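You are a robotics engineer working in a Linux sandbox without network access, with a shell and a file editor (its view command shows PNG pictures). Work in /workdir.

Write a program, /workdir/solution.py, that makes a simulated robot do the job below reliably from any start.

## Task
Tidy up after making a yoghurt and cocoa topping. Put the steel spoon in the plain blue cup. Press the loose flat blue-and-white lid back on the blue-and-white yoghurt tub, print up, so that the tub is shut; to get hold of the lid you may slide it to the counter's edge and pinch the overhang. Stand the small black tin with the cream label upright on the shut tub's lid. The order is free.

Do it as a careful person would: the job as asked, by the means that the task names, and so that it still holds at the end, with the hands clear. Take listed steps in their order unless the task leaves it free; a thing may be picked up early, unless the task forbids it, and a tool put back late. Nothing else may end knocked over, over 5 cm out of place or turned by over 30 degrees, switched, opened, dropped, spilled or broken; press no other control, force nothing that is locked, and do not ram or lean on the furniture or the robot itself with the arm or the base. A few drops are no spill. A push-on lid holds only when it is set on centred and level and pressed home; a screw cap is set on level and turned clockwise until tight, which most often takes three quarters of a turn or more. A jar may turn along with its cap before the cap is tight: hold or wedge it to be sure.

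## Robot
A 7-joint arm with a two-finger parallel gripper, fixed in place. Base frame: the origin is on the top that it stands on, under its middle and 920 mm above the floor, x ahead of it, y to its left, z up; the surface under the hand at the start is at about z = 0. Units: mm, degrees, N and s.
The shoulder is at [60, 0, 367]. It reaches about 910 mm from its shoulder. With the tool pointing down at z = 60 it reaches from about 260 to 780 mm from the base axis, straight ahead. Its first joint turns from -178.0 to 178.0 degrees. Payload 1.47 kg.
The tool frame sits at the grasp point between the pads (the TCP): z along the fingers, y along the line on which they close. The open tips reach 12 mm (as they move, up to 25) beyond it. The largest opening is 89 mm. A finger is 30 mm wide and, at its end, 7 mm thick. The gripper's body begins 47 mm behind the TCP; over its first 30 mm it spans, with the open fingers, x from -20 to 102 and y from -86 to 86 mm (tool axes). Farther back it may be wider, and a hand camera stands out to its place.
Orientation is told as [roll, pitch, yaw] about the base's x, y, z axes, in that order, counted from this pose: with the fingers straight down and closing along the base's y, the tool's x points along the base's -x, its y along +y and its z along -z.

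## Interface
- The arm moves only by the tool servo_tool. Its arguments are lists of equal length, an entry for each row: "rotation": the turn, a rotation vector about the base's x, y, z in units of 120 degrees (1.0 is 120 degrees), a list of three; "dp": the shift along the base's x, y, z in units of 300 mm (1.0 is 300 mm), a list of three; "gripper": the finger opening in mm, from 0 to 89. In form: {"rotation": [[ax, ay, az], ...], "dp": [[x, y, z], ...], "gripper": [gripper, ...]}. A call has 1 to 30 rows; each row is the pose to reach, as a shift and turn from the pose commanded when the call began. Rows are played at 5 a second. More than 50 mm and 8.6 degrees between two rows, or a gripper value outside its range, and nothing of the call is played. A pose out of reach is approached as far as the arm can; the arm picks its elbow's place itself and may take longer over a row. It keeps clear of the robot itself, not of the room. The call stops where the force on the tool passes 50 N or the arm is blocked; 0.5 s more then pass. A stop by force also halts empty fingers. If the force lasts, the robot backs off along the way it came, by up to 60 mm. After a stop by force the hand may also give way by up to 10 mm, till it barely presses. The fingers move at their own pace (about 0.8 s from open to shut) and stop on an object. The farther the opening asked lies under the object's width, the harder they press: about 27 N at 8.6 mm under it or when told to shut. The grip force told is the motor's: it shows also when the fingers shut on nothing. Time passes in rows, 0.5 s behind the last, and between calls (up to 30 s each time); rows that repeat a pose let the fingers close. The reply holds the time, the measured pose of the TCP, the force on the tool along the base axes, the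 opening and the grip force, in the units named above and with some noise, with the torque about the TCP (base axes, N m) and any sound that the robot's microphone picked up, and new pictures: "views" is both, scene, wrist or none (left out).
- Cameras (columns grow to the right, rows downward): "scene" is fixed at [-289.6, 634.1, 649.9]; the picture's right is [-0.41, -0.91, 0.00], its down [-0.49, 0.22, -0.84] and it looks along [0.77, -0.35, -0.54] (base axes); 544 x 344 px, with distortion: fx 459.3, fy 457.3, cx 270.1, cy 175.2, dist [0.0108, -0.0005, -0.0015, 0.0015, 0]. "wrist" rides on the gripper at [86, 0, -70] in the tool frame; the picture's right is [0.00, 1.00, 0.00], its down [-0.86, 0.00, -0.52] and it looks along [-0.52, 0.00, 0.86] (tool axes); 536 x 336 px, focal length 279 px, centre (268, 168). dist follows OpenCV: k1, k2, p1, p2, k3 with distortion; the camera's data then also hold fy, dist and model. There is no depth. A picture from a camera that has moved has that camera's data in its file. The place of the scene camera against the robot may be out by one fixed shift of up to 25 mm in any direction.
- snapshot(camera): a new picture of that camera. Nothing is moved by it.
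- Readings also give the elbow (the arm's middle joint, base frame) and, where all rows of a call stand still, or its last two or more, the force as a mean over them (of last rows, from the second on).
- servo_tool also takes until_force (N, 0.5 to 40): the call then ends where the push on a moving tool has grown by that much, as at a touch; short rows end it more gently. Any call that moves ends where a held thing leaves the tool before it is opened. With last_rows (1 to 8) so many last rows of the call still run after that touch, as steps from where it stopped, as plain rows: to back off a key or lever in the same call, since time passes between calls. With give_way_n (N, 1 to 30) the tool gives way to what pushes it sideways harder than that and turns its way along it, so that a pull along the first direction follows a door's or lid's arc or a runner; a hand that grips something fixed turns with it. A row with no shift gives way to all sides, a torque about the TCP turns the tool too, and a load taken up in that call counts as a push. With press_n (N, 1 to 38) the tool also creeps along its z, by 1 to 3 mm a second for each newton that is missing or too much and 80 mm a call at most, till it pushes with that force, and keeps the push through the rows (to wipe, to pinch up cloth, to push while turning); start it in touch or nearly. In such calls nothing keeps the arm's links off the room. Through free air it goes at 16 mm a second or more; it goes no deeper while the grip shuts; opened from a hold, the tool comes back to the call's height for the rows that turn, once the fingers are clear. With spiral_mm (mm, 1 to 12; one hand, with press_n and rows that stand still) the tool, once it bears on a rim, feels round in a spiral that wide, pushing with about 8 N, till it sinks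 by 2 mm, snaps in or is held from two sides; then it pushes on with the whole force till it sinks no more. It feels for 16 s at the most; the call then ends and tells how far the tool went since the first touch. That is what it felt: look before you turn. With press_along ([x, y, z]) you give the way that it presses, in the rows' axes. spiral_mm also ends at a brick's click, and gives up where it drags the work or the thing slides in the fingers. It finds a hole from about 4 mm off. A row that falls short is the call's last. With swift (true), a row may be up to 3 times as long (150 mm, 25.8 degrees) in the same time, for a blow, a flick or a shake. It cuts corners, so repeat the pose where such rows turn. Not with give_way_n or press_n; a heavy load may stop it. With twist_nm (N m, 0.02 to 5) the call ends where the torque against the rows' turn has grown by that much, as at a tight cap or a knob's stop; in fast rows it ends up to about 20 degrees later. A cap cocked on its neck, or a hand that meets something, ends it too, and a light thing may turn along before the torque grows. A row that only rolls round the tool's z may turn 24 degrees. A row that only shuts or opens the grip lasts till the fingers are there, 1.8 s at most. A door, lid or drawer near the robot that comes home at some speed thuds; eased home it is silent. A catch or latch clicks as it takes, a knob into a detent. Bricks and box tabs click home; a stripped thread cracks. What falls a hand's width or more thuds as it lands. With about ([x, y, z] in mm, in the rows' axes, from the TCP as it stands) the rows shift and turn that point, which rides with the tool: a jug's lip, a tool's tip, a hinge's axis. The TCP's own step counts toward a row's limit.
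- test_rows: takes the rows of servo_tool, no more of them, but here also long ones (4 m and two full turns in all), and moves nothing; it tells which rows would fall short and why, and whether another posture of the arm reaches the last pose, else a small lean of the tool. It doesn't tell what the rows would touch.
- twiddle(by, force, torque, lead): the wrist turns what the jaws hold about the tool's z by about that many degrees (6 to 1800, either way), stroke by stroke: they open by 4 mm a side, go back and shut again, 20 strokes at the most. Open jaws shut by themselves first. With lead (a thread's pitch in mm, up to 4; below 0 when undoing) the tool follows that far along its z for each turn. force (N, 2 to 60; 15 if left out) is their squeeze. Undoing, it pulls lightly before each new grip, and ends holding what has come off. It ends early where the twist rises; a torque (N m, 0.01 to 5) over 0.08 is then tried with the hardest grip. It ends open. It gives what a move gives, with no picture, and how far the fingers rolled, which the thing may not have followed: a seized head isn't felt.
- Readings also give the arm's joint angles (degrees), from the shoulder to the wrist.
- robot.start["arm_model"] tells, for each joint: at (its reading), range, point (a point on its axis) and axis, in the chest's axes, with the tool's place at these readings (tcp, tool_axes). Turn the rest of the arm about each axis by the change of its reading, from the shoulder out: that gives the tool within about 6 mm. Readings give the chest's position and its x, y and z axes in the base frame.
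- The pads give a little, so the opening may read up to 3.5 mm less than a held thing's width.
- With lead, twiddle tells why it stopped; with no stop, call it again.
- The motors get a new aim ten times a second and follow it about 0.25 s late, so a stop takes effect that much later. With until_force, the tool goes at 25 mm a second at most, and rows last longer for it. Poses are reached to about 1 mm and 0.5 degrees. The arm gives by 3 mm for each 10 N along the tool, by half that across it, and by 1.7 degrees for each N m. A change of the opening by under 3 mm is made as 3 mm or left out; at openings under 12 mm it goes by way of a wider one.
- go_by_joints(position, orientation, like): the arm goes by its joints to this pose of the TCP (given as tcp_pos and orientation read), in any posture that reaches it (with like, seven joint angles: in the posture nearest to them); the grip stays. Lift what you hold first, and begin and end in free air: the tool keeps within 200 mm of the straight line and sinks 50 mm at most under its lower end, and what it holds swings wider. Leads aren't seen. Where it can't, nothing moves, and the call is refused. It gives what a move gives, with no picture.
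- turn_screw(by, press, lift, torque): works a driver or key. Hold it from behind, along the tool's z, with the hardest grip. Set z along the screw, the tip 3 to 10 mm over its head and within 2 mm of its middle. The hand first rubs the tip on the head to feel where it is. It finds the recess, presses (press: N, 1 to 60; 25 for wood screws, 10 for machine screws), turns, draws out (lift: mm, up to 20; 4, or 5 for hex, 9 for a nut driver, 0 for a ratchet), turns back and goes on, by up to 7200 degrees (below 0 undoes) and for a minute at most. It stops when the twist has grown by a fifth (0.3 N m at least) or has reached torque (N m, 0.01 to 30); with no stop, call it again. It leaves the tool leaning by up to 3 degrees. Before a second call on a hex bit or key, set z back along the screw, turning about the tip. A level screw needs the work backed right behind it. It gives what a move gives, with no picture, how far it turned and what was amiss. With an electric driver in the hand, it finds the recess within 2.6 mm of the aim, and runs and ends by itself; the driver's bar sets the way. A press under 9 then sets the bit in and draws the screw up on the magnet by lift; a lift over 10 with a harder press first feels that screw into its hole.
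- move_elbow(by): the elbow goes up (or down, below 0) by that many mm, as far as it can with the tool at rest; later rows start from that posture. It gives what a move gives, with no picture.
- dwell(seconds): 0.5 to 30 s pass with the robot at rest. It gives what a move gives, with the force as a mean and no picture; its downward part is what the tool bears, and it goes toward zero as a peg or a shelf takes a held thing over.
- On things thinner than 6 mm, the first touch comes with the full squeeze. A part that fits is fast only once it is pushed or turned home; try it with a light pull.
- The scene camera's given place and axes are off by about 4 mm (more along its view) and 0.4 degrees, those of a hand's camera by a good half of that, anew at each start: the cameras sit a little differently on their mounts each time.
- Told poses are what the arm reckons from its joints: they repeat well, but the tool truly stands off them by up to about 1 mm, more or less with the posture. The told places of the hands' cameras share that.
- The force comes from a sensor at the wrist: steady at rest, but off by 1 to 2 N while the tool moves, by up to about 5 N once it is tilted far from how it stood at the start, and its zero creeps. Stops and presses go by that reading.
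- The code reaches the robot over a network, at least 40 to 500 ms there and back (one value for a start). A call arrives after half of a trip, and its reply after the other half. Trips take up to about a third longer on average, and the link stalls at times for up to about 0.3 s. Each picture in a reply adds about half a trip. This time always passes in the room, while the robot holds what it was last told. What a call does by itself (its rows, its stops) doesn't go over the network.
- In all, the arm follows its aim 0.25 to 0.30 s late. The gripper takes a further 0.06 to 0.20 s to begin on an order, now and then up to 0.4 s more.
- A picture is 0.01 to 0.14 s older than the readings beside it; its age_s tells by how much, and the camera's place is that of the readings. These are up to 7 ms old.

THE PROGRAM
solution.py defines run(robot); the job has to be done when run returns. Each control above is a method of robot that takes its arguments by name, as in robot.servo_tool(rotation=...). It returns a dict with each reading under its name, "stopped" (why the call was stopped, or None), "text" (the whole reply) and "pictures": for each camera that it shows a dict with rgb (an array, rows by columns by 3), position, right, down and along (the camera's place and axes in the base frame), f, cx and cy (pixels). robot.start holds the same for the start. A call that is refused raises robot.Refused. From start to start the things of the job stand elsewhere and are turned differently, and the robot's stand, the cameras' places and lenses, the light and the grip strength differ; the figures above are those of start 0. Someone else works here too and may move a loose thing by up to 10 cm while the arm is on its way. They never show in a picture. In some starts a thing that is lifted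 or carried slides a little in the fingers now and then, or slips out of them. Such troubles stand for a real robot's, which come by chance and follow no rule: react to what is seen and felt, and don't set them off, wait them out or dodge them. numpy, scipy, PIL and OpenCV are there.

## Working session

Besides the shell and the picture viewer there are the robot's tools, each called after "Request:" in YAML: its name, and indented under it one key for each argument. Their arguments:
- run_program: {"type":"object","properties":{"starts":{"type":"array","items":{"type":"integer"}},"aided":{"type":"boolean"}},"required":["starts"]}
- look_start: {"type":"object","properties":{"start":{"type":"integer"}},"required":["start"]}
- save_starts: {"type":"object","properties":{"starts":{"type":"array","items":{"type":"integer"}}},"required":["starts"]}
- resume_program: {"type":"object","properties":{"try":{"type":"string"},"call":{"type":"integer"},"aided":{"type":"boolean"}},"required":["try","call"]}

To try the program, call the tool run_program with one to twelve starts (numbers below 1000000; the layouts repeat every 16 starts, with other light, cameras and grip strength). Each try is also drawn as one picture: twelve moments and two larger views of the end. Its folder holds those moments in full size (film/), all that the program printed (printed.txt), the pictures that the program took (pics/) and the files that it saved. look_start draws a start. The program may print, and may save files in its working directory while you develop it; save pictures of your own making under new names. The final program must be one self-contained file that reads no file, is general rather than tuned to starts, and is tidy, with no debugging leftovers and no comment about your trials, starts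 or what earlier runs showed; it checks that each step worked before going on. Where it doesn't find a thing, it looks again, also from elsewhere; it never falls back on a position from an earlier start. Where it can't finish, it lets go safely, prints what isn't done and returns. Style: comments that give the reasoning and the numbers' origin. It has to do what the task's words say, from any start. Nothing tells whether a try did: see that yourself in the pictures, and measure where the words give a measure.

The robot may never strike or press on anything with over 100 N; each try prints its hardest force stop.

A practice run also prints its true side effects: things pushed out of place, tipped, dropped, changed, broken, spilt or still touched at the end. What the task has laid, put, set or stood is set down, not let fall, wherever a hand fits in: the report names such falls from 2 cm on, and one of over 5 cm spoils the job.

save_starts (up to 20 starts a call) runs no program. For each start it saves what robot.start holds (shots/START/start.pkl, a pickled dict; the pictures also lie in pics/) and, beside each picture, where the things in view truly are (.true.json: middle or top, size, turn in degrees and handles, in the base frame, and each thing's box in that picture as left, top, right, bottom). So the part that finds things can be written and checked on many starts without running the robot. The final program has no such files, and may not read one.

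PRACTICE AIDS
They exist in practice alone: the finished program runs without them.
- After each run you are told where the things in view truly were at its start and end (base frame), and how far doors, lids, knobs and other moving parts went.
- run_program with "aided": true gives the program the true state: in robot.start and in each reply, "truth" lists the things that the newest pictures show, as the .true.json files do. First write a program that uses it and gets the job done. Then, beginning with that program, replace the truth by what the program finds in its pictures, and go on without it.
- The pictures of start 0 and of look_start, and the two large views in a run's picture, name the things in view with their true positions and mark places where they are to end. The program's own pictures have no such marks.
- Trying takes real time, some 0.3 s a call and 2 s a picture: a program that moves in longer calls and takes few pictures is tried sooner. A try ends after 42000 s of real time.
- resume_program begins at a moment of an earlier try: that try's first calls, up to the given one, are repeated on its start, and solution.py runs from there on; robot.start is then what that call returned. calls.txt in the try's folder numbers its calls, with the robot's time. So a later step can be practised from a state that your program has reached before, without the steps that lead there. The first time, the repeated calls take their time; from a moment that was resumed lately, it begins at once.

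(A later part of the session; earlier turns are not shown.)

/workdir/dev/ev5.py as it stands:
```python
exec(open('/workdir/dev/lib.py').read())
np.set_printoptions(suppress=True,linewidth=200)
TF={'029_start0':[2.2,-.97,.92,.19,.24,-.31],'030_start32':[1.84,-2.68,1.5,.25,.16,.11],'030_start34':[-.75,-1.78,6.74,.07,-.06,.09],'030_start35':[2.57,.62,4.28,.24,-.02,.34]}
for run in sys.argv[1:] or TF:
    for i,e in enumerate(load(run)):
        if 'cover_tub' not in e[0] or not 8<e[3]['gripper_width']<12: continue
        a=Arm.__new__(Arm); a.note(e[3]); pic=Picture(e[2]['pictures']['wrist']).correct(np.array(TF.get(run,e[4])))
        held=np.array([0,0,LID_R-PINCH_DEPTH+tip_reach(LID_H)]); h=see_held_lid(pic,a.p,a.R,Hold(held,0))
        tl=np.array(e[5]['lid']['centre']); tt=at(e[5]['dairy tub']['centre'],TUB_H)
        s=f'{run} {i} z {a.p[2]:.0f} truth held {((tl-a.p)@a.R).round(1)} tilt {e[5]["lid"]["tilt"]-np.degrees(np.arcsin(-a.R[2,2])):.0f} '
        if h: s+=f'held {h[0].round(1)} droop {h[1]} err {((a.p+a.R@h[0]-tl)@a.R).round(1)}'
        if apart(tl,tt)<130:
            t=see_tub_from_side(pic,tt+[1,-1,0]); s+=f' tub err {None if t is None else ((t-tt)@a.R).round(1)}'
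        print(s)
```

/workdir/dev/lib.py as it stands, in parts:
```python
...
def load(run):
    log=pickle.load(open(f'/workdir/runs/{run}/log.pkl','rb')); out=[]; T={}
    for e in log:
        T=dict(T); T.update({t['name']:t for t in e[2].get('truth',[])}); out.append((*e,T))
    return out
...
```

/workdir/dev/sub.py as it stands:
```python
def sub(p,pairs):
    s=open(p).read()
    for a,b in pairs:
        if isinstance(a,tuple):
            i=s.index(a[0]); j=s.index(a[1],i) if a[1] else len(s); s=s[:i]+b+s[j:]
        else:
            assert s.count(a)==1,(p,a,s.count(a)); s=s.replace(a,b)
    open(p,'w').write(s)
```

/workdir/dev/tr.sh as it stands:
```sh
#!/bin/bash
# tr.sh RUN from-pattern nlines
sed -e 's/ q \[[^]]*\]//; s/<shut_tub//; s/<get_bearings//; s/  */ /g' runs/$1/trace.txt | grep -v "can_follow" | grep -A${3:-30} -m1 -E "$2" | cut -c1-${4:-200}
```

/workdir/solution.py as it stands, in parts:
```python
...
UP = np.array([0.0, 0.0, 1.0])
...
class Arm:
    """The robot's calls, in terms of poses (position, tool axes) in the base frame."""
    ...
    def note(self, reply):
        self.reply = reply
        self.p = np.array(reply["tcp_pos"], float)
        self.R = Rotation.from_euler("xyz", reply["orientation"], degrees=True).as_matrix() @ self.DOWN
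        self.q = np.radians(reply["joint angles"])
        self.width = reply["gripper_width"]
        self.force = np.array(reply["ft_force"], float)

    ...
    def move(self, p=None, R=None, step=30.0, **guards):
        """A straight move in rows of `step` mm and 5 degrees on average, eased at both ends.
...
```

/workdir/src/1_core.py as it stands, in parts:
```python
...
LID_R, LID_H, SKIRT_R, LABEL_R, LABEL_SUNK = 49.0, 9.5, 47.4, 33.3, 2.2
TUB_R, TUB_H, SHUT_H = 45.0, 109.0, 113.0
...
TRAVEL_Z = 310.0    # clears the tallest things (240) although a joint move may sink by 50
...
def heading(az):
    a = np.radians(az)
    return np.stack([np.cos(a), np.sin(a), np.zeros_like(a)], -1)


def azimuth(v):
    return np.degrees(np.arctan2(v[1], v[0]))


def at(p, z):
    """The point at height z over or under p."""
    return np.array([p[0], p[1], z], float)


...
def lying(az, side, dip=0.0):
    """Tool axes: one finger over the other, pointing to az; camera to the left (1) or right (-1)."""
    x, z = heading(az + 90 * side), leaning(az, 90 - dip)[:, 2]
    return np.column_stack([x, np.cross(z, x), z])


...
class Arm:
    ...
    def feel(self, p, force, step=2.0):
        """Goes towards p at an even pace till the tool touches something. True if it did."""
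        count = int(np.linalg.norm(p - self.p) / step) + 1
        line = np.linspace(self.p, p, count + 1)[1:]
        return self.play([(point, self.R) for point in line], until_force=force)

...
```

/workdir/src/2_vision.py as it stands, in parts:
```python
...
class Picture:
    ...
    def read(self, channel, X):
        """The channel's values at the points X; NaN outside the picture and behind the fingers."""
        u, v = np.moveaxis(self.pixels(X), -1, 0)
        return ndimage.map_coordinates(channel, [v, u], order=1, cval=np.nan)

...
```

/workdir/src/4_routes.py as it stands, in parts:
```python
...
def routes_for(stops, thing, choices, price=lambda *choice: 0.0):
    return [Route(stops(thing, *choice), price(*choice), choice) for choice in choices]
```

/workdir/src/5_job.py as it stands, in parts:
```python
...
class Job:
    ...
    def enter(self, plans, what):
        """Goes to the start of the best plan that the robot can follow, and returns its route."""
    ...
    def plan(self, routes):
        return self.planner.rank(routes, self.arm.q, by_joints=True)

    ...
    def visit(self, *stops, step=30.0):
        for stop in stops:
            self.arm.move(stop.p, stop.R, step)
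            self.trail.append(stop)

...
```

```bash
cd /workdir; for s in 38; do echo == $s; dev/tr.sh 033_start$s "plans pinch" 62 190; done; python dev/ev5.py 033_start33 033_start35 033_start36 033_start37 033_start38 033_start39
```

```text
== 38
 plans pinch the lid [(17.9, [-0.0, 1.0, 50.0]), (18.0, [-0.0, 1.0, 0.0]), (18.4, [-0.0, -1.0, 50.0]), (18.5, [-0.0, -1.0, 0.0])] [100. 50. -5. 96. -83. 90. 56.] cam [-0.9 1.24 -3.73 0.11 -0
52 jump<cover_tub t 124.9 [166.3, 553.9, 310.1] F [-1.1, 0.8, -0.4] w 88.9 
53 grip<cover_tub t 126.8 [166.7, 553.9, 310.0] F [-1.0, 1.0, -0.4] w 39.5 
55 move<visit<cover_tub t 129.6 [166.4, 553.9, 124.6] F [-1.2, 0.8, -0.4] w 39.5 
56 glance<cover_tub PIC 19 
 seen lid [269.5 555.2 9.5] 1.00 err [-1.5 1.2]
57 move<visit<cover_tub t 132.0 [166.6, 554.0, 5.1] F [-1.2, 0.4, -0.9] w 39.5 
58 feel<creep<cover_tub t 135.7 [206.8, 554.8, 5.1] F [-1.6, 1.0, -0.3] w 39.5 
59 grip<take<cover_tub t 137.6 [206.4, 554.8, 4.8] F [-1.1, 0.8, -0.4] w 9.4 
60 move<visit<cover_tub t 138.9 [206.0, 553.6, 22.5] F [-1.0, 1.0, -0.5] w 9.4 [lid [271 554 23] tilt 0 yaw -95.0]
61 move<visit<cover_tub t 140.7 [257.6, 553.8, 69.8] F [-1.6, 1.0, 0.1] w 9.4 [lid [323 554 70] tilt 0 yaw -96.0]
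62 move<visit<cover_tub t 143.6 [256.1, 554.2, 215.3] F [-1.1, 0.7, -0.9] w 9.4 [lid [321 554 216] tilt 1 yaw -96.0]
63 cover_tub PIC 20 
 hold [ 1.7 -0.7 53.5] 1.0 ('err', array([-11.4, 1.8, -1. ]))
65 move<visit<carry<cover_tub t 146.9 [299.7, 659.5, 214.8] F [-0.7, 0.6, -1.1] w 9.4 [lid [355 693 215] tilt 0 yaw -64.0]
66 move<visit<cover_tub t 149.2 [384.4, 712.0, 185.7] F [-0.5, 0.3, -0.9] w 9.4 [lid [440 746 187] tilt 1 yaw -64.0]
67 cover_tub PIC 21 [lid [439 746 186] tilt 0 yaw -64.0]
 hold [ 0.3 -0.9 63.4] 1.0 ('err', array([-0.8, -0.5, -0.9]))
 seen tub [429.1 741.2 109. ] 1.00 err [-0.9 0.2]
68 move<visit<cover_tub t 151.2 [378.7, 709.6, 146.9] F [0.0, 0.6, -0.7] w 9.4 [lid [434 744 139] tilt 7 yaw -64.0]
69 cover_tub PIC 22 [lid [433 744 139] tilt 7 yaw -64.0]
 hold [ 0.5 -1.3 63.6] 1.5 ('err', array([-1.1, -0.8, -1.1]))
 seen tub [429.3 741.1 109. ] 1.00 err [-0.7 0.1]
70 move<visit<cover_tub t 152.8 [378.3, 709.8, 146.2] F [-0.5, 0.5, -0.6] w 9.4 [lid [433 744 139] tilt 6 yaw -64.0]
71 feel<creep<cover_tub t 155.0 [379.2, 709.2, 126.9] F [-0.3, 0.6, -0.8] w 9.4 [lid [434 743 120] tilt 6 yaw -64.0]
72 move<cover_tub t 156.5 [377.6, 708.5, 127.1] F [-0.2, 0.4, -1.3] w 9.4 [lid [433 742 120] tilt 6 yaw -64.0]
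73 move<cover_tub t 157.7 [376.4, 707.8, 128.2] F [-0.5, 0.5, -0.9] w 13.6 [lid [432 742 116] tilt 11 yaw -64.0]
 seen lid [429.3 741.1 113. ] 1.00 err [-2.7 -0.9]
74 grip<let_go<cover_tub t 159.0 [376.7, 707.7, 128.2] F [-0.4, 0.3, -0.9] w 13.6 
75 move<leave<let_go<cover_tub t 161.3 [353.0, 694.1, 128.8] F [-0.5, 0.6, -0.9] w 13.6 [lid [432 742 112] tilt 4 yaw -64.0]
76 move<leave<let_go<cover_tub t 162.6 [338.7, 683.9, 169.1] F [-0.4, 0.0, -1.0] w 13.6 
77 move<leave<let_go<cover_tub t 164.4 [325.9, 676.1, 309.7] F [-0.5, 0.4, -1.1] w 13.6 
78 jump<view<find t 167.8 [412.3, 707.5, 315.7] F [0.4, -0.5, -0.2] w 13.6 
79 grip<view<find t 169.6 [412.8, 707.2, 315.7] F [0.2, -0.6, -0.6] w 88.9 
80 view<find PIC 23 
 seen lid [430.6 741.6 113. ] 1.00 err [-1.4 -0.4]
 plans press the lid [(5.8, [62.0, 40.0]), (5.9, [62.0, 40.0]), (5.9, [62.0, 40.0]), (6.3, [82.0, 40.0])] [65. 68. -3. 60. 2. 11. 2.] cam [-0.9 1.24 -3.73 0.11 -0.27 0.02]
81 jump<press_lid t 175.5 [390.8, 667.2, 310.7] F [-0.3, 0.1, -0.9] w 88.9 
82 grip<press_lid t 177.6 [390.3, 667.0, 310.2] F [0.5, -0.4, -0.8] w 0.0 
84 move<visit<press_lid t 179.7 [409.9, 702.5, 212.3] F [0.5, -0.5, -0.8] w 0.0 
85 move<visit<press_lid t 181.2 [428.3, 737.4, 151.5] F [0.7, -0.8, -0.3] w 0.0 
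86 feel<press_lid t 183.3 [428.4, 737.8, 145.4] F [0.7, -0.7, 0.4] w 0.0 stopped in row 6: the force on the tool changed by as much a 
87 press_lid t 185.8 [428.8, 738.2, 144.0] F [1.0, -0.1, 12.9] w 0.0 [lid [432 742 112] tilt 5 yaw -64.0]
88 press_lid t 188.2 [428.9, 737.9, 143.8] F [0.8, -1.3, 23.8] w 0.0 
89 press_lid t 191.3 [428.6, 737.5, 144.7] F [0.1, -1.6, 2.2] w 0.0 stopped in row 8: the arm was blocked; the commanded pose is [lid [432 742 112] tilt 4 yaw -64.0]
 RECOVER <run_path>.Trouble: stopped in row 8: the arm was blocked; the commanded pose is now the measured one
90 move<leave<recover t 192.3 [428.5, 737.4, 150.1] F [0.4, -0.3, -1.1] w 0.0 
91 move<leave<recover t 193.9 [408.6, 702.2, 211.6] F [0.4, -0.3, -1.1] w 0.0 
92 move<leave<recover t 195.6 [391.4, 666.8, 309.8] F [0.6, -0.4, -1.0] w 0.0 
93 jump<view<find<spoon_in_cup<stow_spoon t 197.5 [430.4, 436.1, 315.5] F [0.3, -0.3, -0.7] w 0.0 
94 grip<view<find<spoon_in_cup<stow_spoon t 199.8 [430.9, 436.3, 315.9] F [0.4, -0.4, -0.9] w 88.9 
95 view<find<spoon_in_cup<stow_spoon PIC 24 
 seen tin [578.7 423.5 115. ] 0.94 err [-1.3 -0.5]
 seen spoon [318. 421.8 6. ] 0.91 err [-4.7 -1. ]
 seen cup [452.7 465.6 85. ] 0.95 err [-2.3 -0.4]
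96 jump<view<find<stow_spoon t 206.2 [316.6, 383.8, 315.6] F [0.5, -0.6, -1.0] w 88.9 
97 view<find<stow_spoon PIC 25 
 seen cup [454.7 465.2 85. ] 0.89 err [-0.3 -0.8]
 seen tin [579.2 423.3 115. ] 0.76 err [-0.8 -0.7]
 seen spoon [321.9 421.1 6. ] 1.00 err [-0.8 -1.7]
 plans the spoon [(54.0, [0, 260]), (55.8, [0, 330]), (59.5, [6, 260]), (61.3, [6, 330])] [ 52. -7. -0. 136. -0. 51. 146.] cam [-0.9 1.24 -3.73 0.11 -0.27 0.02]
98 jump<stow_spoon t 217.0 [314.7, 328.2, 309.7] F [-0.2, -0.6, -0.2] w 88.9 
99 grip<stow_spoon t 218.8 [314.8, 328.3, 309.7] F [0.0, -0.5, -0.5] w 30.4 
033_start33 20 z 215 truth held [-0.3  0.  63.9] tilt 1 held [-3.5  0.5 66.7] droop 0.5 err [-3.1  0.5  2.8]
033_start33 21 z 185 truth held [-1.4 -0.7 63.6] tilt 0 held [-4.3  0.5 66.7] droop 0.5 err [-2.9  1.1  3.1] tub err [ 1.5  0.  -0.3]
033_start33 22 z 148 truth held [-1.1 -0.2 63.8] tilt -0 held [-3.1  0.4 65.7] droop 0.5 err [-2.   0.7  2. ] tub err [ 1.1  0.  -0.2]
033_start35 20 z 214 truth held [-0.7 -1.2 62.9] tilt -0 held [-1.2 -1.3 63.7] droop 1.5 err [-0.4 -0.1  0.8]
033_start35 21 z 186 truth held [-1.5 -0.8 62.9] tilt 0 held [-1.6 -0.9 63.8] droop 1.0 err [-0.2 -0.   0.9] tub err [-0.4 -0.   1.5]
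033_start35 22 z 147 truth held [-0.5 -1.  62.4] tilt -0 held [-1.2 -0.8 63.3] droop 1.0 err [-0.7  0.1  0.8] tub err [-0.6  0.2  1.6]
033_start35 30 z 216 truth held [-2.5 -1.8 62.9] tilt -0 held [-2.8 -1.3 63.7] droop 1.5 err [-0.3  0.5  0.8]
033_start35 31 z 187 truth held [-2.  -1.6 62.2] tilt 1 held [-2.5 -1.3 62.7] droop 1.5 err [-0.5  0.3  0.5] tub err [-0.4  0.   1.7]
033_start35 32 z 146 truth held [-2.3 -1.1 62. ] tilt 1 held [-2.3 -1.2 62.4] droop 1.5 err [-0.  -0.1  0.4] tub err [-0.5  0.2  1.9]
033_start35 41 z 215 truth held [-0.5 -0.  62.4] tilt 1 held [ 0.6 -0.7 57.2] droop 1.0 err [ 1.1 -0.7 -5.2]
033_start35 42 z 186 truth held [-1.1 -0.8 62. ] tilt 0 held [-1.  -0.8 62.8] droop 1.0 err [ 0.1 -0.   0.8] tub err [-0.6  0.   0.8]
033_start35 43 z 147 truth held [-1.  -1.2 62.2] tilt 0 held [-1.  -1.3 63.1] droop 1.5 err [-0.  -0.   0.9] tub err [-0.5  0.1  1. ]
033_start36 20 z 215 truth held [-0.1 -0.8 61.9] tilt 1 held [ 1.7 -0.7 57.6] droop 1.0 err [ 1.8  0.1 -4.3]
033_start36 21 z 185 truth held [-0.3 -1.2 62. ] tilt 1 held [ 0.7 -0.8 61. ] droop 1.0 err [ 1.   0.4 -1. ] tub err [1.  0.  0.2]
033_start36 22 z 147 truth held [-0.8 -1.1 62.8] tilt 1 held [ 0.6 -1.2 61.6] droop 1.5 err [ 1.4 -0.2 -1.2] tub err [ 0.9 -0.  -0.1]
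033_start37 20 z 215 truth held [ 1.6  0.2 62.2] tilt 2 held [ 4.  -0.  52.7] droop 0.0 err [ 2.4 -0.2 -9.5]
033_start37 21 z 184 truth held [ 2.4 -2.4 62.7] tilt 2 held [ 0.3 -1.3 63.2] droop 1.5 err [-2.1  1.1  0.5] tub err [-2.  -0.   1.9]
033_start37 22 z 146 truth held [ 1.2 -2.1 62.9] tilt 2 held [-0.  -1.3 63.5] droop 1.5 err [-1.2  0.8  0.6] tub err [-2.5  0.4  3.5]
033_start38 20 z 215 truth held [-0.1  0.2 64.9] tilt 1 held [ 1.7 -0.7 53.5] droop 1.0 err [  1.8  -0.9 -11.4]
033_start38 21 z 186 truth held [ 0.4  0.1 64.3] tilt 0 held [ 0.3 -0.9 63.5] droop 1.0 err [-0.1 -0.9 -0.9] tub err [ 0.5 -0.  -0.6]
033_start38 22 z 147 truth held [ 0.6 -0.  64.8] tilt 0 held [ 0.5 -1.3 63.6] droop 1.5 err [-0.2 -1.3 -1.2] tub err [ 0.5 -0.1 -0.5]
033_start39 20 z 215 truth held [ 1.1  0.  63.3] tilt -0 held [ 0.6 -0.4 58.8] droop 0.5 err [-0.5 -0.4 -4.5]
033_start39 21 z 186 truth held [ 0.7  0.2 63.5] tilt 0 held [ 1.  -0.4 62.8] droop 0.5 err [ 0.3 -0.6 -0.7] tub err [ 0.2 -0.   0.4]
033_start39 22 z 147 truth held [ 0.  -0.2 63.3] tilt 0 held [ 0.9 -0.8 63.2] droop 1.0 err [ 0.8 -0.6 -0.1] tub err [-0.1  0.1  0.7]
```

```bash
cd /workdir; cat > dev/exp_head.py <<'EOF'

import json as _js
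def next_params():
    q=_js.load(open('/workdir/dev/queue.json')); _js.dump(q[1:],open('/workdir/dev/queue.json','w')); return q[0]
def say(*a): print(*a,file=open('/workdir/dev/exp.log','a'))
class Tr:
    def __init__(s,r): s.r=r; s.start=r.start; s.Refused=r.Refused; s.T={t['name']:t for t in r.start.get('truth',[])}
    def __getattr__(s,k):
        def call(**kw):
            r=getattr(s.r,k)(**kw); s.T.update({t['name']:t for t in r.get('truth',[])}); return r
        return call
    def st(s):
        l,t=s.T['lid'],s.T['dairy tub']; return f"lid {np.array(l['centre']).astype(int)} t{l['tilt']:.0f} tub {np.array(t['centre'])[:2].astype(int)} t{t['tilt']:.0f}"
EOF
cat > dev/exp1.py <<'EOF'
def run(robot):
    a=Arm(robot); a.opening=0.0
    a.move(a.p+30*UP)
    cmd=np.zeros(3); p0=a.p.copy(); R0=a.R.copy()
    def go(d,n=2,**kw):
        nonlocal cmd
        d=np.array(d,float); cmd+=d
        a.note(robot.servo_tool(rotation=[[0,0,0]]*n,dp=[(d*(i+1)/n/300).tolist() for i in range(n)],gripper=[0.0]*n,**kw))
        say(d,kw,'err',(a.p-p0-cmd).round(1),Rotation.from_matrix(a.R@R0.T).as_rotvec(degrees=True).round(2))
    for _ in range(5): go([0,0,0])
    for _ in range(3):
        a.note(robot.dwell(seconds=1)); say('dwell',(a.p-p0-cmd).round(1))
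    for d in ([2,0,0],[2,0,0],[2,0,0],[-2,0,0],[-2,0,0],[-2,0,0],[0,0,2],[0,0,2],[0,0,-2],[0,0,-2],[0,0,20],[0,0,-20],[0,0,20],[0,0,-20]): go(d,3)
    for d in ([0,0,20],[0,0,-20],[0,0,20],[0,0,-20],[2,0,0],[-2,0,0]): go(d,8,until_force=6)
EOF
cat > dev/mk.sh <<'EOF'
#!/bin/bash
cd /workdir; cat src/[1-9]*.py dev/exp_head.py dev/$1.py > solution.py; python -m py_compile solution.py; : > dev/exp.log
EOF
chmod +x dev/mk.sh; dev/mk.sh exp1; sed -n 66,72p runs/033_start38/calls.txt | cut -c1-150
```

```text
66 149.2 s servo_tool
67 149.5 s snapshot
68 151.2 s servo_tool
69 151.5 s snapshot
70 152.8 s servo_tool
71 155.0 s servo_tool
72 156.5 s servo_tool
```

Request:
resume_program:
  try: "033_start38"
  call: 68
  aided: true

```text
start 38: the program ran to its end; ended at 200 s after 29 calls; force stops 0; side effects: yoghurt tub/cap is still touched; picture: runs/034_start38/film.png
truly, at the start (base frame, mm): cupping spoon middle [318.0, 356.0, 7.0], turned 86.0 degrees; bean cup middle [455.0, 466.0, 43.0], turned -175.0 degrees; dairy tub middle [430.0, 741.0, 55.0], turned 41.0 degrees; cocoa tin middle [580.0, 424.0, 43.0], turned 10.0 degrees; lid middle [330.0, 533.0, 5.0], turned -90.0 degrees; kettle lid middle [616.0, 97.0, 215.0], turned to -0.0 degrees (shut 0.0, open 82.0); kettle middle [625.0, 70.0, 114.0], turned -70.0 degrees; kettle switch middle [542.0, 15.0, 38.0], turned to -0.0 degrees (shut 0.0, open 14.0); cocoa tin lid middle [580.0, 424.0, 100.0], turned 10.0 degrees; kettle base middle [614.0, 100.0, 12.0], turned -70.0 degrees; coffee box middle [750.0, 303.0, 85.0], turned -98.0 degrees
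truly, at the end (base frame, mm): cupping spoon middle [318.0, 356.0, 7.0], turned 86.0 degrees; bean cup middle [455.0, 466.0, 43.0], turned -175.0 degrees; dairy tub middle [430.0, 741.0, 55.0], turned 41.0 degrees; cocoa tin middle [580.0, 424.0, 43.0], turned 10.0 degrees; lid middle [434.0, 743.0, 169.0], turned -64.0 degrees; cocoa tin lid middle [580.0, 424.0, 100.0], turned 10.0 degrees; recipe block middle [750.0, 780.0, 95.0], turned -90.0 degrees
truly, parts that move: kettle lid turns from 0 (shut) to 82 (open) degrees: -0 at the start, -0 to -0 on the way, -0 at the end; kettle switch turns from 0 (shut) to 14 (open) degrees: -0 at the start, -0 to -0 on the way, -0 at the end; bottle fridge door turns from 0 (shut) to 100 (open) degrees: 0 at the start, 0 to 0 on the way, 0 at the end
```

```bash
cd /workdir; cat dev/exp.log
```

```text
[0. 0. 0.] {} err [0.  0.1 0.1] [ 0.05 -0.08  0.  ]
[0. 0. 0.] {} err [0.1 0.1 0.1] [ 0.05 -0.08  0.  ]
[0. 0. 0.] {} err [0.1 0.1 0.1] [ 0.05 -0.08  0.  ]
[0. 0. 0.] {} err [0.1 0.1 0.1] [ 0.05 -0.08  0.  ]
[0. 0. 0.] {} err [0.  0.1 0.1] [ 0.05 -0.08  0.  ]
dwell [0.  0.1 0.1]
dwell [0.1 0.1 0.1]
dwell [0.  0.1 0.1]
[2. 0. 0.] {} err [ 0.1 -0.6  0.1] [ 0.05 -0.08  0.  ]
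[2. 0. 0.] {} err [ 0.5 -0.6  0.5] [ 0.05 -0.08  0.  ]
[2. 0. 0.] {} err [-0.3 -0.4  0.2] [ 0.05 -0.08  0.  ]
[-2.  0.  0.] {} err [0.5 0.2 0.4] [ 0.05 -0.08  0.  ]
[-2.  0.  0.] {} err [ 0.3 -0.1  0.1] [ 0.05 -0.08  0.  ]
[-2.  0.  0.] {} err [0.5 0.4 0. ] [ 0.05 -0.08  0.  ]
[0. 0. 2.] {} err [ 0.4 -0.7 -0.1] [ 0.05 -0.08  0.  ]
[0. 0. 2.] {} err [ 0.4 -0.5  0.1] [ 0.05 -0.08  0.  ]
[ 0.  0. -2.] {} err [ 0.6 -0.6  0.9] [ 0.05 -0.08  0.  ]
[ 0.  0. -2.] {} err [ 0.7 -0.7  0.5] [ 0.05 -0.08  0.  ]
[ 0.  0. 20.] {} err [ 0.3 -0.2  0.8] [ 0.05 -0.08  0.  ]
[  0.   0. -20.] {} err [0.7 0.  0.7] [ 0.05 -0.08  0.  ]
[ 0.  0. 20.] {} err [ 0.7 -0.3  1.2] [ 0.05 -0.08  0.  ]
[  0.   0. -20.] {} err [ 0.5 -0.4  0.6] [ 0.05 -0.08  0.  ]
[ 0.  0. 20.] {'until_force': 6} err [ 0.5 -0.5  0.2] [ 0.05 -0.08  0.  ]
[  0.   0. -20.] {'until_force': 6} err [ 0.4 -0.2  0.3] [ 0.05 -0.08  0.  ]
[ 0.  0. 20.] {'until_force': 6} err [ 0.5 -0.3  0.2] [ 0.05 -0.08  0.  ]
[  0.   0. -20.] {'until_force': 6} err [ 0.4 -0.4  0.3] [ 0.05 -0.08  0.  ]
[2. 0. 0.] {'until_force': 6} err [-0.3  0.2  0.4] [ 0.05 -0.08  0.  ]
[-2.  0.  0.] {'until_force': 6} err [ 0.3 -0.6  0.3] [ 0.05 -0.08  0.  ]
```

```bash
cd /workdir; cat > dev/exp2.py <<'EOF'
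def run(robot):
    robot=Tr(robot); P=next_params(); say('==',P)
    a=Arm(robot); a.opening=0.0
    az=azimuth(a.R[:,2]); way=heading(az); side=1 if a.R[:,0]@heading(az+90)>0 else -1; left=heading(az+90)
    tub=at(robot.T['dairy tub']['centre'],TUB_H)+P.get('lat',0)*left
    hold=np.array([0.3,0,64.6]); dip=P.get('dip',8.0); R=lying(az,side,dip-0.5)
    low=TUB_H-P.get('under',2.5)+LID_H/2+LID_R*np.sin(np.radians(dip))
    def pose(d,z): return at(tub+d*way,z)-R@hold
    def st(tag):
        c=a.p+a.R@hold; e=c-at(robot.T['dairy tub']['centre'],0)
        say(f"{tag:8s} d {e@way:.1f} lat {e@left:.1f} z {c[2]:.1f} F {a.force} w {a.width}",robot.st())
    a.move(pose(5,low+15),R); a.feel(pose(5,low),6,3); st('low')
    a.move(pose(P['d'],low),R,1.0); st('hooked')
    a.opening=P.get('open',14.0); a.move(pose(P['d'],low)+(a.opening-9.5)/2*UP,R,1.0); st('free')
    a.move(a.p-14*way,R,3.0); st('half')
    a.move(a.p-14*way,R,3.0); st('out')
    a.move(a.p-20*way+30*UP)
EOF
dev/mk.sh exp2; echo '[{"d":-1},{"d":-3},{"d":-2,"lat":3},{"d":-2,"lat":-3}]' > dev/queue.json
```

```text
(no output)
```

Request:
resume_program:
  try: "033_start38"
  call: 68
  aided: true

```text
start 38: the program ran to its end; ended at 163 s after 7 calls; force stops 0; side effects: none; picture: runs/035_start38/film.png
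truly, at the start (base frame, mm): cupping spoon middle [318.0, 356.0, 7.0], turned 86.0 degrees; bean cup middle [455.0, 466.0, 43.0], turned -175.0 degrees; dairy tub middle [430.0, 741.0, 55.0], turned 41.0 degrees; cocoa tin middle [580.0, 424.0, 43.0], turned 10.0 degrees; lid middle [330.0, 533.0, 5.0], turned -90.0 degrees; kettle lid middle [616.0, 97.0, 215.0], turned to -0.0 degrees (shut 0.0, open 82.0); kettle middle [625.0, 70.0, 114.0], turned -70.0 degrees; kettle switch middle [542.0, 15.0, 38.0], turned to -0.0 degrees (shut 0.0, open 14.0); cocoa tin lid middle [580.0, 424.0, 100.0], turned 10.0 degrees; kettle base middle [614.0, 100.0, 12.0], turned -70.0 degrees; coffee box middle [750.0, 303.0, 85.0], turned -98.0 degrees
truly, at the end (base frame, mm): cupping spoon middle [318.0, 356.0, 7.0], turned 86.0 degrees; bean cup middle [455.0, 466.0, 43.0], turned -175.0 degrees; dairy tub middle [430.0, 741.0, 55.0], turned 41.0 degrees; cocoa tin middle [580.0, 424.0, 43.0], turned 10.0 degrees; lid middle [429.0, 740.0, 112.0], turned -63.0 degrees; cocoa tin lid middle [580.0, 424.0, 100.0], turned 10.0 degrees; recipe block middle [750.0, 780.0, 95.0], turned -90.0 degrees
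truly, parts that move: kettle lid turns from 0 (shut) to 82 (open) degrees: -0 at the start, -0 to -0 on the way, -0 at the end; kettle switch turns from 0 (shut) to 14 (open) degrees: -0 at the start, -0 to -0 on the way, -0 at the end
```

Request:
resume_program:
  try: "033_start38"
  call: 68
  aided: true

```text
start 38: the program ran to its end; ended at 164 s after 7 calls; force stops 0; side effects: none; picture: runs/036_start38/film.png
truly, at the start (base frame, mm): cupping spoon middle [318.0, 356.0, 7.0], turned 86.0 degrees; bean cup middle [455.0, 466.0, 43.0], turned -175.0 degrees; dairy tub middle [430.0, 741.0, 55.0], turned 41.0 degrees; cocoa tin middle [580.0, 424.0, 43.0], turned 10.0 degrees; lid middle [330.0, 533.0, 5.0], turned -90.0 degrees; kettle lid middle [616.0, 97.0, 215.0], turned to -0.0 degrees (shut 0.0, open 82.0); kettle middle [625.0, 70.0, 114.0], turned -70.0 degrees; kettle switch middle [542.0, 15.0, 38.0], turned to -0.0 degrees (shut 0.0, open 14.0); cocoa tin lid middle [580.0, 424.0, 100.0], turned 10.0 degrees; kettle base middle [614.0, 100.0, 12.0], turned -70.0 degrees; coffee box middle [750.0, 303.0, 85.0], turned -98.0 degrees
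truly, at the end (base frame, mm): cupping spoon middle [318.0, 356.0, 7.0], turned 86.0 degrees; bean cup middle [455.0, 466.0, 43.0], turned -175.0 degrees; dairy tub middle [430.0, 741.0, 55.0], turned 41.0 degrees; cocoa tin middle [580.0, 424.0, 43.0], turned 10.0 degrees; lid middle [433.0, 744.0, 112.0], turned -65.0 degrees; cocoa tin lid middle [580.0, 424.0, 100.0], turned 10.0 degrees; recipe block middle [750.0, 780.0, 95.0], turned -90.0 degrees
truly, parts that move: kettle lid turns from 0 (shut) to 82 (open) degrees: -0 at the start, -0 to -0 on the way, -0 at the end; kettle switch turns from 0 (shut) to 14 (open) degrees: -0 at the start, -0 to -0 on the way, -0 at the end
```

Request:
resume_program:
  try: "033_start38"
  call: 68
  aided: true

```text
start 38: the program ran to its end; ended at 163 s after 7 calls; force stops 0; side effects: none; picture: runs/037_start38/film.png
truly, at the start (base frame, mm): cupping spoon middle [318.0, 356.0, 7.0], turned 86.0 degrees; bean cup middle [455.0, 466.0, 43.0], turned -175.0 degrees; dairy tub middle [430.0, 741.0, 55.0], turned 41.0 degrees; cocoa tin middle [580.0, 424.0, 43.0], turned 10.0 degrees; lid middle [330.0, 533.0, 5.0], turned -90.0 degrees; kettle lid middle [616.0, 97.0, 215.0], turned to -0.0 degrees (shut 0.0, open 82.0); kettle middle [625.0, 70.0, 114.0], turned -70.0 degrees; kettle switch middle [542.0, 15.0, 38.0], turned to -0.0 degrees (shut 0.0, open 14.0); cocoa tin lid middle [580.0, 424.0, 100.0], turned 10.0 degrees; kettle base middle [614.0, 100.0, 12.0], turned -70.0 degrees; coffee box middle [750.0, 303.0, 85.0], turned -98.0 degrees
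truly, at the end (base frame, mm): cupping spoon middle [318.0, 356.0, 7.0], turned 86.0 degrees; bean cup middle [455.0, 466.0, 43.0], turned -175.0 degrees; dairy tub middle [430.0, 741.0, 55.0], turned 40.0 degrees; cocoa tin middle [580.0, 424.0, 43.0], turned 10.0 degrees; lid middle [433.0, 743.0, 112.0], turned -65.0 degrees; cocoa tin lid middle [580.0, 424.0, 100.0], turned 10.0 degrees; recipe block middle [750.0, 780.0, 95.0], turned -90.0 degrees
truly, parts that move: kettle lid turns from 0 (shut) to 82 (open) degrees: -0 at the start, -0 to -0 on the way, -0 at the end; kettle switch turns from 0 (shut) to 14 (open) degrees: -0 at the start, -0 to -0 on the way, -0 at the end
```

Request:
resume_program:
  try: "033_start38"
  call: 68
  aided: true

```text
start 38: the program ran to its end; ended at 164 s after 7 calls; force stops 0; side effects: none; picture: runs/038_start38/film.png
truly, at the start (base frame, mm): cupping spoon middle [318.0, 356.0, 7.0], turned 86.0 degrees; bean cup middle [455.0, 466.0, 43.0], turned -175.0 degrees; dairy tub middle [430.0, 741.0, 55.0], turned 41.0 degrees; cocoa tin middle [580.0, 424.0, 43.0], turned 10.0 degrees; lid middle [330.0, 533.0, 5.0], turned -90.0 degrees; kettle lid middle [616.0, 97.0, 215.0], turned to -0.0 degrees (shut 0.0, open 82.0); kettle middle [625.0, 70.0, 114.0], turned -70.0 degrees; kettle switch middle [542.0, 15.0, 38.0], turned to -0.0 degrees (shut 0.0, open 14.0); cocoa tin lid middle [580.0, 424.0, 100.0], turned 10.0 degrees; kettle base middle [614.0, 100.0, 12.0], turned -70.0 degrees; coffee box middle [750.0, 303.0, 85.0], turned -98.0 degrees
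truly, at the end (base frame, mm): cupping spoon middle [318.0, 356.0, 7.0], turned 86.0 degrees; bean cup middle [455.0, 466.0, 43.0], turned -175.0 degrees; dairy tub middle [429.0, 741.0, 55.0], turned 42.0 degrees; cocoa tin middle [580.0, 424.0, 43.0], turned 10.0 degrees; lid middle [435.0, 745.0, 112.0], turned -64.0 degrees; cocoa tin lid middle [580.0, 424.0, 100.0], turned 10.0 degrees; recipe block middle [750.0, 780.0, 95.0], turned -90.0 degrees
truly, parts that move: kettle lid turns from 0 (shut) to 82 (open) degrees: -0 at the start, -0 to -0 on the way, -0 at the end; kettle switch turns from 0 (shut) to 14 (open) degrees: -0 at the start, -0 to -0 on the way, -0 at the end
```

```bash
cd /workdir; cat dev/exp.log
```

```text
== {'d': -1}
low      d 4.8 lat -0.3 z 117.5 F [-0.8  0.4 -1.1] w 9.4 lid [435 743 118] t8 tub [430 741] t0
hooked   d -0.2 lat 0.9 z 118.9 F [-0.4  0.6  0.1] w 9.4 lid [430 741 119] t7 tub [430 741] t0
free     d -1.7 lat -0.3 z 119.6 F [-0.4  0.5 -1.2] w 13.6 lid [430 741 119] t6 tub [430 741] t0
half     d -15.1 lat -0.8 z 120.5 F [-0.5  0.5 -0.8] w 13.6 lid [429 740 112] t4 tub [430 741] t0
out      d -29.2 lat -0.9 z 120.1 F [-0.4  0.6 -1. ] w 13.6 lid [429 740 112] t4 tub [430 741] t0
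== {'d': -3}
low      d 4.9 lat -0.0 z 117.9 F [-0.3  0.5 -1. ] w 9.4 lid [435 743 118] t8 tub [430 741] t0
hooked   d -0.6 lat 0.3 z 119.3 F [ 1.4  1.5 -0.6] w 9.4 lid [429 740 120] t7 tub [429 740] t1
free     d -3.6 lat 0.2 z 119.0 F [-0.4  0.5 -1.1] w 13.6 lid [434 743 114] t9 tub [430 741] t0
half     d -17.2 lat -0.4 z 119.2 F [-0.6  0.3 -0.7] w 13.6 lid [433 744 112] t6 tub [430 741] t0
out      d -31.7 lat 0.6 z 120.0 F [-0.3  0.4 -0.8] w 13.6 lid [433 744 112] t6 tub [430 741] t0
== {'d': -2, 'lat': 3}
low      d 5.2 lat 3.4 z 118.4 F [-1.  -0.1 -0.1] w 9.4 lid [433 746 119] t7 tub [430 741] t0
hooked   d 0.2 lat 1.5 z 118.0 F [ 1.8  0.2 -0.5] w 9.4 lid [429 742 118] t7 tub [429 741] t1
free     d -3.9 lat 3.9 z 120.2 F [-0.5  0.2 -1. ] w 13.6 lid [433 743 115] t10 tub [430 741] t0
half     d -17.5 lat 3.7 z 119.6 F [-0.5  0.2 -0.9] w 13.6 lid [433 743 112] t6 tub [430 741] t0
out      d -30.9 lat 3.4 z 119.9 F [-0.3  0.5 -1. ] w 13.6 lid [433 743 112] t6 tub [430 741] t0
== {'d': -2, 'lat': -3}
low      d 4.8 lat -2.8 z 118.2 F [-0.6  0.3 -0.8] w 9.4 lid [436 741 119] t7 tub [430 741] t0
hooked   d 0.4 lat -2.4 z 118.8 F [ 0.6  2.2 -0.1] w 9.4 lid [431 738 119] t7 tub [429 740] t1
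free     d -1.8 lat -4.4 z 119.8 F [-1.   0.3 -1. ] w 13.6 lid [435 744 114] t10 tub [429 741] t0
half     d -16.2 lat -3.8 z 119.4 F [-0.3  0.5 -1. ] w 13.6 lid [435 745 112] t7 tub [429 741] t0
out      d -29.3 lat -3.4 z 120.2 F [-0.5  0.6 -0.7] w 13.6 lid [435 745 112] t7 tub [429 741] t0
```

```bash
cd /workdir; cat > dev/exp3.py <<'EOF'
def run(robot):
    robot=Tr(robot); P=next_params(); say('==',P)
    job=Job(robot); a=job.arm; a.opening=14.0
    a.move(at(a.p,TRAVEL_Z))
    lid=at(robot.T['lid']['centre'],SHUT_H); tub=at(robot.T['dairy tub']['centre'],SHUT_H)
    az=azimuth(lid-job.kinematics.shoulder)
    route=job.enter(job.plan(routes_for(press_stops,lid,[(az,P.get('tilt',20))])),'x')
    _,high,over,under=route.stops
    job.visit(high,over); a.feel(under.p,2.0); p0=a.p.copy()
    def st(tag): say(f"{tag:8s} {(a.p-p0).round(1)} F {a.force}",robot.st(),a.reply.get('heard',''),(a.reply['stopped'] or '')[:200],[ (k,str(v)[:200]) for k,v in a.reply.items() if 'spiral' in k or 'felt' in k or 'press' in k])
    st('touch')
    def call(n,d=(0,0,0),**kw):
        a.note(robot.servo_tool(rotation=[[0,0,0]]*n,dp=[(np.array(d)*(i+1)/n/300).tolist() for i in range(n)],gripper=[0.0]*n,**kw))
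    if 'spiral' in P:
        call(4,press_n=P['n'],press_along=[0,0,-1],spiral_mm=P['spiral']); st('spiral'); say(a.reply['text'][:400])
    a.move(a.p+30*UP); st('up')
EOF
dev/mk.sh exp3; echo '[{"spiral":6,"n":4},{"spiral":6,"n":22}]' > dev/queue.json; cat runs/036_start38/calls.txt | tail -3
```

```text
73 160.3 s servo_tool
74 162.2 s servo_tool
75 163.6 s servo_tool
```

Request:
resume_program:
  try: "036_start38"
  call: 75
  aided: true

```text
start 38: the program crashed; ended at 166 s after 1 calls; force stops 0; side effects: none; picture: runs/039_start38/film.png
truly, at the start (base frame, mm): cupping spoon middle [318.0, 356.0, 7.0], turned 86.0 degrees; bean cup middle [455.0, 466.0, 43.0], turned -175.0 degrees; dairy tub middle [430.0, 741.0, 55.0], turned 41.0 degrees; cocoa tin middle [580.0, 424.0, 43.0], turned 10.0 degrees; lid middle [330.0, 533.0, 5.0], turned -90.0 degrees; kettle lid middle [616.0, 97.0, 215.0], turned to -0.0 degrees (shut 0.0, open 82.0); kettle middle [625.0, 70.0, 114.0], turned -70.0 degrees; kettle switch middle [542.0, 15.0, 38.0], turned to -0.0 degrees (shut 0.0, open 14.0); cocoa tin lid middle [580.0, 424.0, 100.0], turned 10.0 degrees; kettle base middle [614.0, 100.0, 12.0], turned -70.0 degrees; coffee box middle [750.0, 303.0, 85.0], turned -98.0 degrees
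truly, at the end (base frame, mm): cupping spoon middle [318.0, 356.0, 7.0], turned 86.0 degrees; bean cup middle [455.0, 466.0, 43.0], turned -175.0 degrees; dairy tub middle [430.0, 741.0, 55.0], turned 41.0 degrees; cocoa tin middle [580.0, 424.0, 43.0], turned 10.0 degrees; lid middle [433.0, 744.0, 112.0], turned -65.0 degrees; cocoa tin lid middle [580.0, 424.0, 100.0], turned 10.0 degrees
truly, parts that move: kettle lid turns from 0 (shut) to 82 (open) degrees: -0 at the start, -0 to -0 on the way, -0 at the end; kettle switch turns from 0 (shut) to 14 (open) degrees: -0 at the start, -0 to -0 on the way, -0 at the end
Traceback (most recent call last):
  File "solution.py", line 1436, in run
    route=job.enter(job.plan(routes_for(press_stops,lid,[(az,P.get('tilt',20))])),'x')
  File "solution.py", line 992, in enter
    raise Trouble(f"there is no clear way to {what}")
<run_path>.Trouble: there is no clear way to x
```

Request:
resume_program:
  try: "036_start38"
  call: 75
  aided: true

```text
start 38: the program crashed; ended at 166 s after 1 calls; force stops 0; side effects: none; picture: runs/040_start38/film.png
truly, at the start (base frame, mm): cupping spoon middle [318.0, 356.0, 7.0], turned 86.0 degrees; bean cup middle [455.0, 466.0, 43.0], turned -175.0 degrees; dairy tub middle [430.0, 741.0, 55.0], turned 41.0 degrees; cocoa tin middle [580.0, 424.0, 43.0], turned 10.0 degrees; lid middle [330.0, 533.0, 5.0], turned -90.0 degrees; kettle lid middle [616.0, 97.0, 215.0], turned to -0.0 degrees (shut 0.0, open 82.0); kettle middle [625.0, 70.0, 114.0], turned -70.0 degrees; kettle switch middle [542.0, 15.0, 38.0], turned to -0.0 degrees (shut 0.0, open 14.0); cocoa tin lid middle [580.0, 424.0, 100.0], turned 10.0 degrees; kettle base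 middle [614.0, 100.0, 12.0], turned -70.0 degrees; coffee box middle [750.0, 303.0, 85.0], turned -98.0 degrees
truly, at the end (base frame, mm): cupping spoon middle [318.0, 356.0, 7.0], turned 86.0 degrees; bean cup middle [455.0, 466.0, 43.0], turned -175.0 degrees; dairy tub middle [430.0, 741.0, 55.0], turned 41.0 degrees; cocoa tin middle [580.0, 424.0, 43.0], turned 10.0 degrees; lid middle [433.0, 744.0, 112.0], turned -65.0 degrees; cocoa tin lid middle [580.0, 424.0, 100.0], turned 10.0 degrees
truly, parts that move: kettle lid turns from 0 (shut) to 82 (open) degrees: -0 at the start, -0 to -0 on the way, -0 at the end; kettle switch turns from 0 (shut) to 14 (open) degrees: -0 at the start, -0 to -0 on the way, -0 at the end
Traceback (most recent call last):
  File "solution.py", line 1436, in run
    route=job.enter(job.plan(routes_for(press_stops,lid,[(az,P.get('tilt',20))])),'x')
  File "solution.py", line 992, in enter
    raise Trouble(f"there is no clear way to {what}")
<run_path>.Trouble: there is no clear way to x
```

```bash
cd /workdir; cat dev/exp.log
```

```text
== {'spiral': 6, 'n': 4}
== {'spiral': 6, 'n': 22}
```

```bash
cd /workdir; python - <<'EOF'
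exec(open('dev/sub.py').read())
sub('dev/exp3.py',[("[(az,P.get('tilt',20))])","[(az+d,t) for d in (-20,0,20) for t in (10,20,30,40)],lambda az,t:t/15)")])
EOF
dev/mk.sh exp3; echo '[{"spiral":6,"n":4},{"spiral":6,"n":22}]' > dev/queue.json
```

```text
(no output)
```

Request:
resume_program:
  try: "036_start38"
  call: 75
  aided: true

```text
start 38: the program ran to its end; ended at 186 s after 9 calls; force stops 0; side effects: none; picture: runs/041_start38/film.png
truly, at the start (base frame, mm): cupping spoon middle [318.0, 356.0, 7.0], turned 86.0 degrees; bean cup middle [455.0, 466.0, 43.0], turned -175.0 degrees; dairy tub middle [430.0, 741.0, 55.0], turned 41.0 degrees; cocoa tin middle [580.0, 424.0, 43.0], turned 10.0 degrees; lid middle [330.0, 533.0, 5.0], turned -90.0 degrees; kettle lid middle [616.0, 97.0, 215.0], turned to -0.0 degrees (shut 0.0, open 82.0); kettle middle [625.0, 70.0, 114.0], turned -70.0 degrees; kettle switch middle [542.0, 15.0, 38.0], turned to -0.0 degrees (shut 0.0, open 14.0); cocoa tin lid middle [580.0, 424.0, 100.0], turned 10.0 degrees; kettle base middle [614.0, 100.0, 12.0], turned -70.0 degrees; coffee box middle [750.0, 303.0, 85.0], turned -98.0 degrees
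truly, at the end (base frame, mm): cupping spoon middle [318.0, 356.0, 7.0], turned 86.0 degrees; bean cup middle [455.0, 466.0, 43.0], turned -175.0 degrees; cocoa tin middle [580.0, 424.0, 43.0], turned 10.0 degrees; lid middle [430.0, 740.0, 109.0], turned -65.0 degrees; recipe block middle [750.0, 780.0, 95.0], turned -90.0 degrees; cocoa tin lid middle [580.0, 424.0, 100.0], turned 10.0 degrees
truly, parts that move: kettle lid turns from 0 (shut) to 82 (open) degrees: -0 at the start, -0 to -0 on the way, -0 at the end; kettle switch turns from 0 (shut) to 14 (open) degrees: -0 at the start, -0 to -0 on the way, -0 at the end
```

Request:
resume_program:
  try: "036_start38"
  call: 75
  aided: true

```text
start 38: the program ran to its end; ended at 195 s after 9 calls; force stops 0; side effects: none; picture: runs/042_start38/film.png
truly, at the start (base frame, mm): cupping spoon middle [318.0, 356.0, 7.0], turned 86.0 degrees; bean cup middle [455.0, 466.0, 43.0], turned -175.0 degrees; dairy tub middle [430.0, 741.0, 55.0], turned 41.0 degrees; cocoa tin middle [580.0, 424.0, 43.0], turned 10.0 degrees; lid middle [330.0, 533.0, 5.0], turned -90.0 degrees; kettle lid middle [616.0, 97.0, 215.0], turned to -0.0 degrees (shut 0.0, open 82.0); kettle middle [625.0, 70.0, 114.0], turned -70.0 degrees; kettle switch middle [542.0, 15.0, 38.0], turned to -0.0 degrees (shut 0.0, open 14.0); cocoa tin lid middle [580.0, 424.0, 100.0], turned 10.0 degrees; kettle base middle [614.0, 100.0, 12.0], turned -70.0 degrees; coffee box middle [750.0, 303.0, 85.0], turned -98.0 degrees
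truly, at the end (base frame, mm): cupping spoon middle [318.0, 356.0, 7.0], turned 86.0 degrees; bean cup middle [455.0, 466.0, 43.0], turned -175.0 degrees; cocoa tin middle [580.0, 424.0, 43.0], turned 10.0 degrees; lid middle [431.0, 744.0, 112.0], turned -64.0 degrees; recipe block middle [750.0, 780.0, 95.0], turned -90.0 degrees; cocoa tin lid middle [580.0, 424.0, 100.0], turned 10.0 degrees
truly, parts that move: kettle lid turns from 0 (shut) to 82 (open) degrees: -0 at the start, -0 to -0 on the way, -0 at the end; kettle switch turns from 0 (shut) to 14 (open) degrees: -0 at the start, -0 to -0 on the way, -0 at the end
```

```bash
cd /workdir; cat dev/exp.log
```

```text
== {'spiral': 6, 'n': 4}
touch    [0. 0. 0.] F [0.3 0.1 0.1] lid [433 744 112] t6 tub [430 741] t0  stopped in row 6: the force on the tool changed by as much as was asked; the commanded pose now lies on the row's line, as far along as the tool got []
spiral   [ 2.8 -5.2 -2.9] F [0.8 0.2 1.4] lid [430 740 109] t0 tub [430 740] t0 snap stopped in row 4: it sank and bears again, or is held from two sides; the commanded pose is now the measured one []
t: 184.4
tcp_pos: [432.0, 736.0, 142.3]
orientation: [-0.1, 39.8, -136.6]
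ft_force: [0.8, 0.2, 1.4]
mean force: [0.34, -0.54, 3.36]
wrist_torque: [0.11, 0.02, 0.07]
gripper_width: 0.0
finger_force: 22.2
joint angles: [68.7, 68.9, -8.2, 55.5, -23.1, 20.6, 44.0]
elbow: [172.9, 268.9, 424.0]
joints allow a turn about the tool's z of: [160.0, -230.0]
the tool went since the first touch: [2.9, -5.5, -2
up       [ 2.8 -4.6 26.7] F [ 0.8 -0.2 -0.7] lid [430 740 109] t0 tub [430 740] t0   []
== {'spiral': 6, 'n': 22}
touch    [0. 0. 0.] F [ 0.3 -0.1  0.2] lid [433 744 112] t6 tub [430 741] t0  stopped in row 6: the force on the tool changed by as much as was asked; the commanded pose now lies on the row's line, as far along as the tool got []
spiral   [5.3 2.3 0.2] F [-2.4 -1.   7.2] lid [438 745 113] t8 tub [432 742] t2   []
t: 193.0
tcp_pos: [434.9, 743.3, 145.6]
orientation: [-0.8, 40.4, -137.0]
ft_force: [-2.4, -1.0, 7.2]
mean force: [0.63, -0.67, 7.3]
wrist_torque: [0.1, 0.05, 0.06]
gripper_width: 0.0
finger_force: 22.0
joint angles: [68.2, 70.7, -7.7, 52.0, -22.5, 21.4, 43.2]
elbow: [175.0, 270.1, 415.0]
joints allow a turn about the tool's z of: [160.0, -230.0]
the tool went since the first touch: [5.0, 1.2, 0.6
up       [ 7.  -1.2 22. ] F [ 0.3 -0.3 -0.5] lid [431 744 114] t3 tub [430 741] t0   []
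```

```bash
cd /workdir; python - <<'EOF'
exec(open('dev/sub.py').read())
sub('dev/exp3.py',[("st('spiral'); say(a.reply['text'][:400])","st('spiral'); say(a.reply['t'],a.reply['text'].split('the tool went since')[-1][:300])\n    if abs(a.p[2]-p0[2])>1.5:\n        for f in (10,15,20,25,30):\n            call(6,press_n=f,press_along=[0,0,-1],give_way_n=1); st(str(f))"),(",[ (k,str(v)[:200]) for k,v in a.reply.items() if 'spiral' in k or 'felt' in k or 'press' in k]",""),("[:200])\n    st('touch')","[17:70])\n    st('touch')")])
EOF
dev/mk.sh exp3; echo '[{"spiral":6,"n":4},{"spiral":8,"n":3},{"spiral":6,"n":3}]' > dev/queue.json
```

```text
(no output)
```

Request:
resume_program:
  try: "036_start38"
  call: 75
  aided: true

```text
start 38: the program ran to its end; ended at 205 s after 14 calls; force stops 0; side effects: none; picture: runs/043_start38/film.png
truly, at the start (base frame, mm): cupping spoon middle [318.0, 356.0, 7.0], turned 86.0 degrees; bean cup middle [455.0, 466.0, 43.0], turned -175.0 degrees; dairy tub middle [430.0, 741.0, 55.0], turned 41.0 degrees; cocoa tin middle [580.0, 424.0, 43.0], turned 10.0 degrees; lid middle [330.0, 533.0, 5.0], turned -90.0 degrees; kettle lid middle [616.0, 97.0, 215.0], turned to -0.0 degrees (shut 0.0, open 82.0); kettle middle [625.0, 70.0, 114.0], turned -70.0 degrees; kettle switch middle [542.0, 15.0, 38.0], turned to -0.0 degrees (shut 0.0, open 14.0); cocoa tin lid middle [580.0, 424.0, 100.0], turned 10.0 degrees; kettle base middle [614.0, 100.0, 12.0], turned -70.0 degrees; coffee box middle [750.0, 303.0, 85.0], turned -98.0 degrees
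truly, at the end (base frame, mm): cupping spoon middle [318.0, 356.0, 7.0], turned 86.0 degrees; bean cup middle [455.0, 466.0, 43.0], turned -175.0 degrees; cocoa tin middle [580.0, 424.0, 43.0], turned 10.0 degrees; lid middle [430.0, 741.0, 108.0], turned -67.0 degrees; recipe block middle [750.0, 780.0, 95.0], turned -90.0 degrees; cocoa tin lid middle [580.0, 424.0, 100.0], turned 10.0 degrees
truly, parts that move: kettle lid turns from 0 (shut) to 82 (open) degrees: -0 at the start, -0 to -0 on the way, -0 at the end; kettle switch turns from 0 (shut) to 14 (open) degrees: -0 at the start, -0 to -0 on the way, -0 at the end
```

Request:
resume_program:
  try: "038_start38"
  call: 75
  aided: true

```text
start 38: the program ran to its end; ended at 205 s after 14 calls; force stops 0; side effects: none; picture: runs/044_start38/film.png
truly, at the start (base frame, mm): cupping spoon middle [318.0, 356.0, 7.0], turned 86.0 degrees; bean cup middle [455.0, 466.0, 43.0], turned -175.0 degrees; dairy tub middle [430.0, 741.0, 55.0], turned 41.0 degrees; cocoa tin middle [580.0, 424.0, 43.0], turned 10.0 degrees; lid middle [330.0, 533.0, 5.0], turned -90.0 degrees; kettle lid middle [616.0, 97.0, 215.0], turned to -0.0 degrees (shut 0.0, open 82.0); kettle middle [625.0, 70.0, 114.0], turned -70.0 degrees; kettle switch middle [542.0, 15.0, 38.0], turned to -0.0 degrees (shut 0.0, open 14.0); cocoa tin lid middle [580.0, 424.0, 100.0], turned 10.0 degrees; kettle base middle [614.0, 100.0, 12.0], turned -70.0 degrees; coffee box middle [750.0, 303.0, 85.0], turned -98.0 degrees
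truly, at the end (base frame, mm): bean cup middle [455.0, 466.0, 43.0], turned -175.0 degrees; cocoa tin middle [580.0, 424.0, 43.0], turned 10.0 degrees; lid middle [429.0, 741.0, 108.0], turned -66.0 degrees; recipe block middle [750.0, 780.0, 95.0], turned -90.0 degrees; cocoa tin lid middle [580.0, 424.0, 100.0], turned 10.0 degrees
truly, parts that move: kettle lid turns from 0 (shut) to 82 (open) degrees: -0 at the start, -0 to -0 on the way, -0 at the end; kettle switch turns from 0 (shut) to 14 (open) degrees: -0 at the start, -0 to -0 on the way, -0 at the end
```

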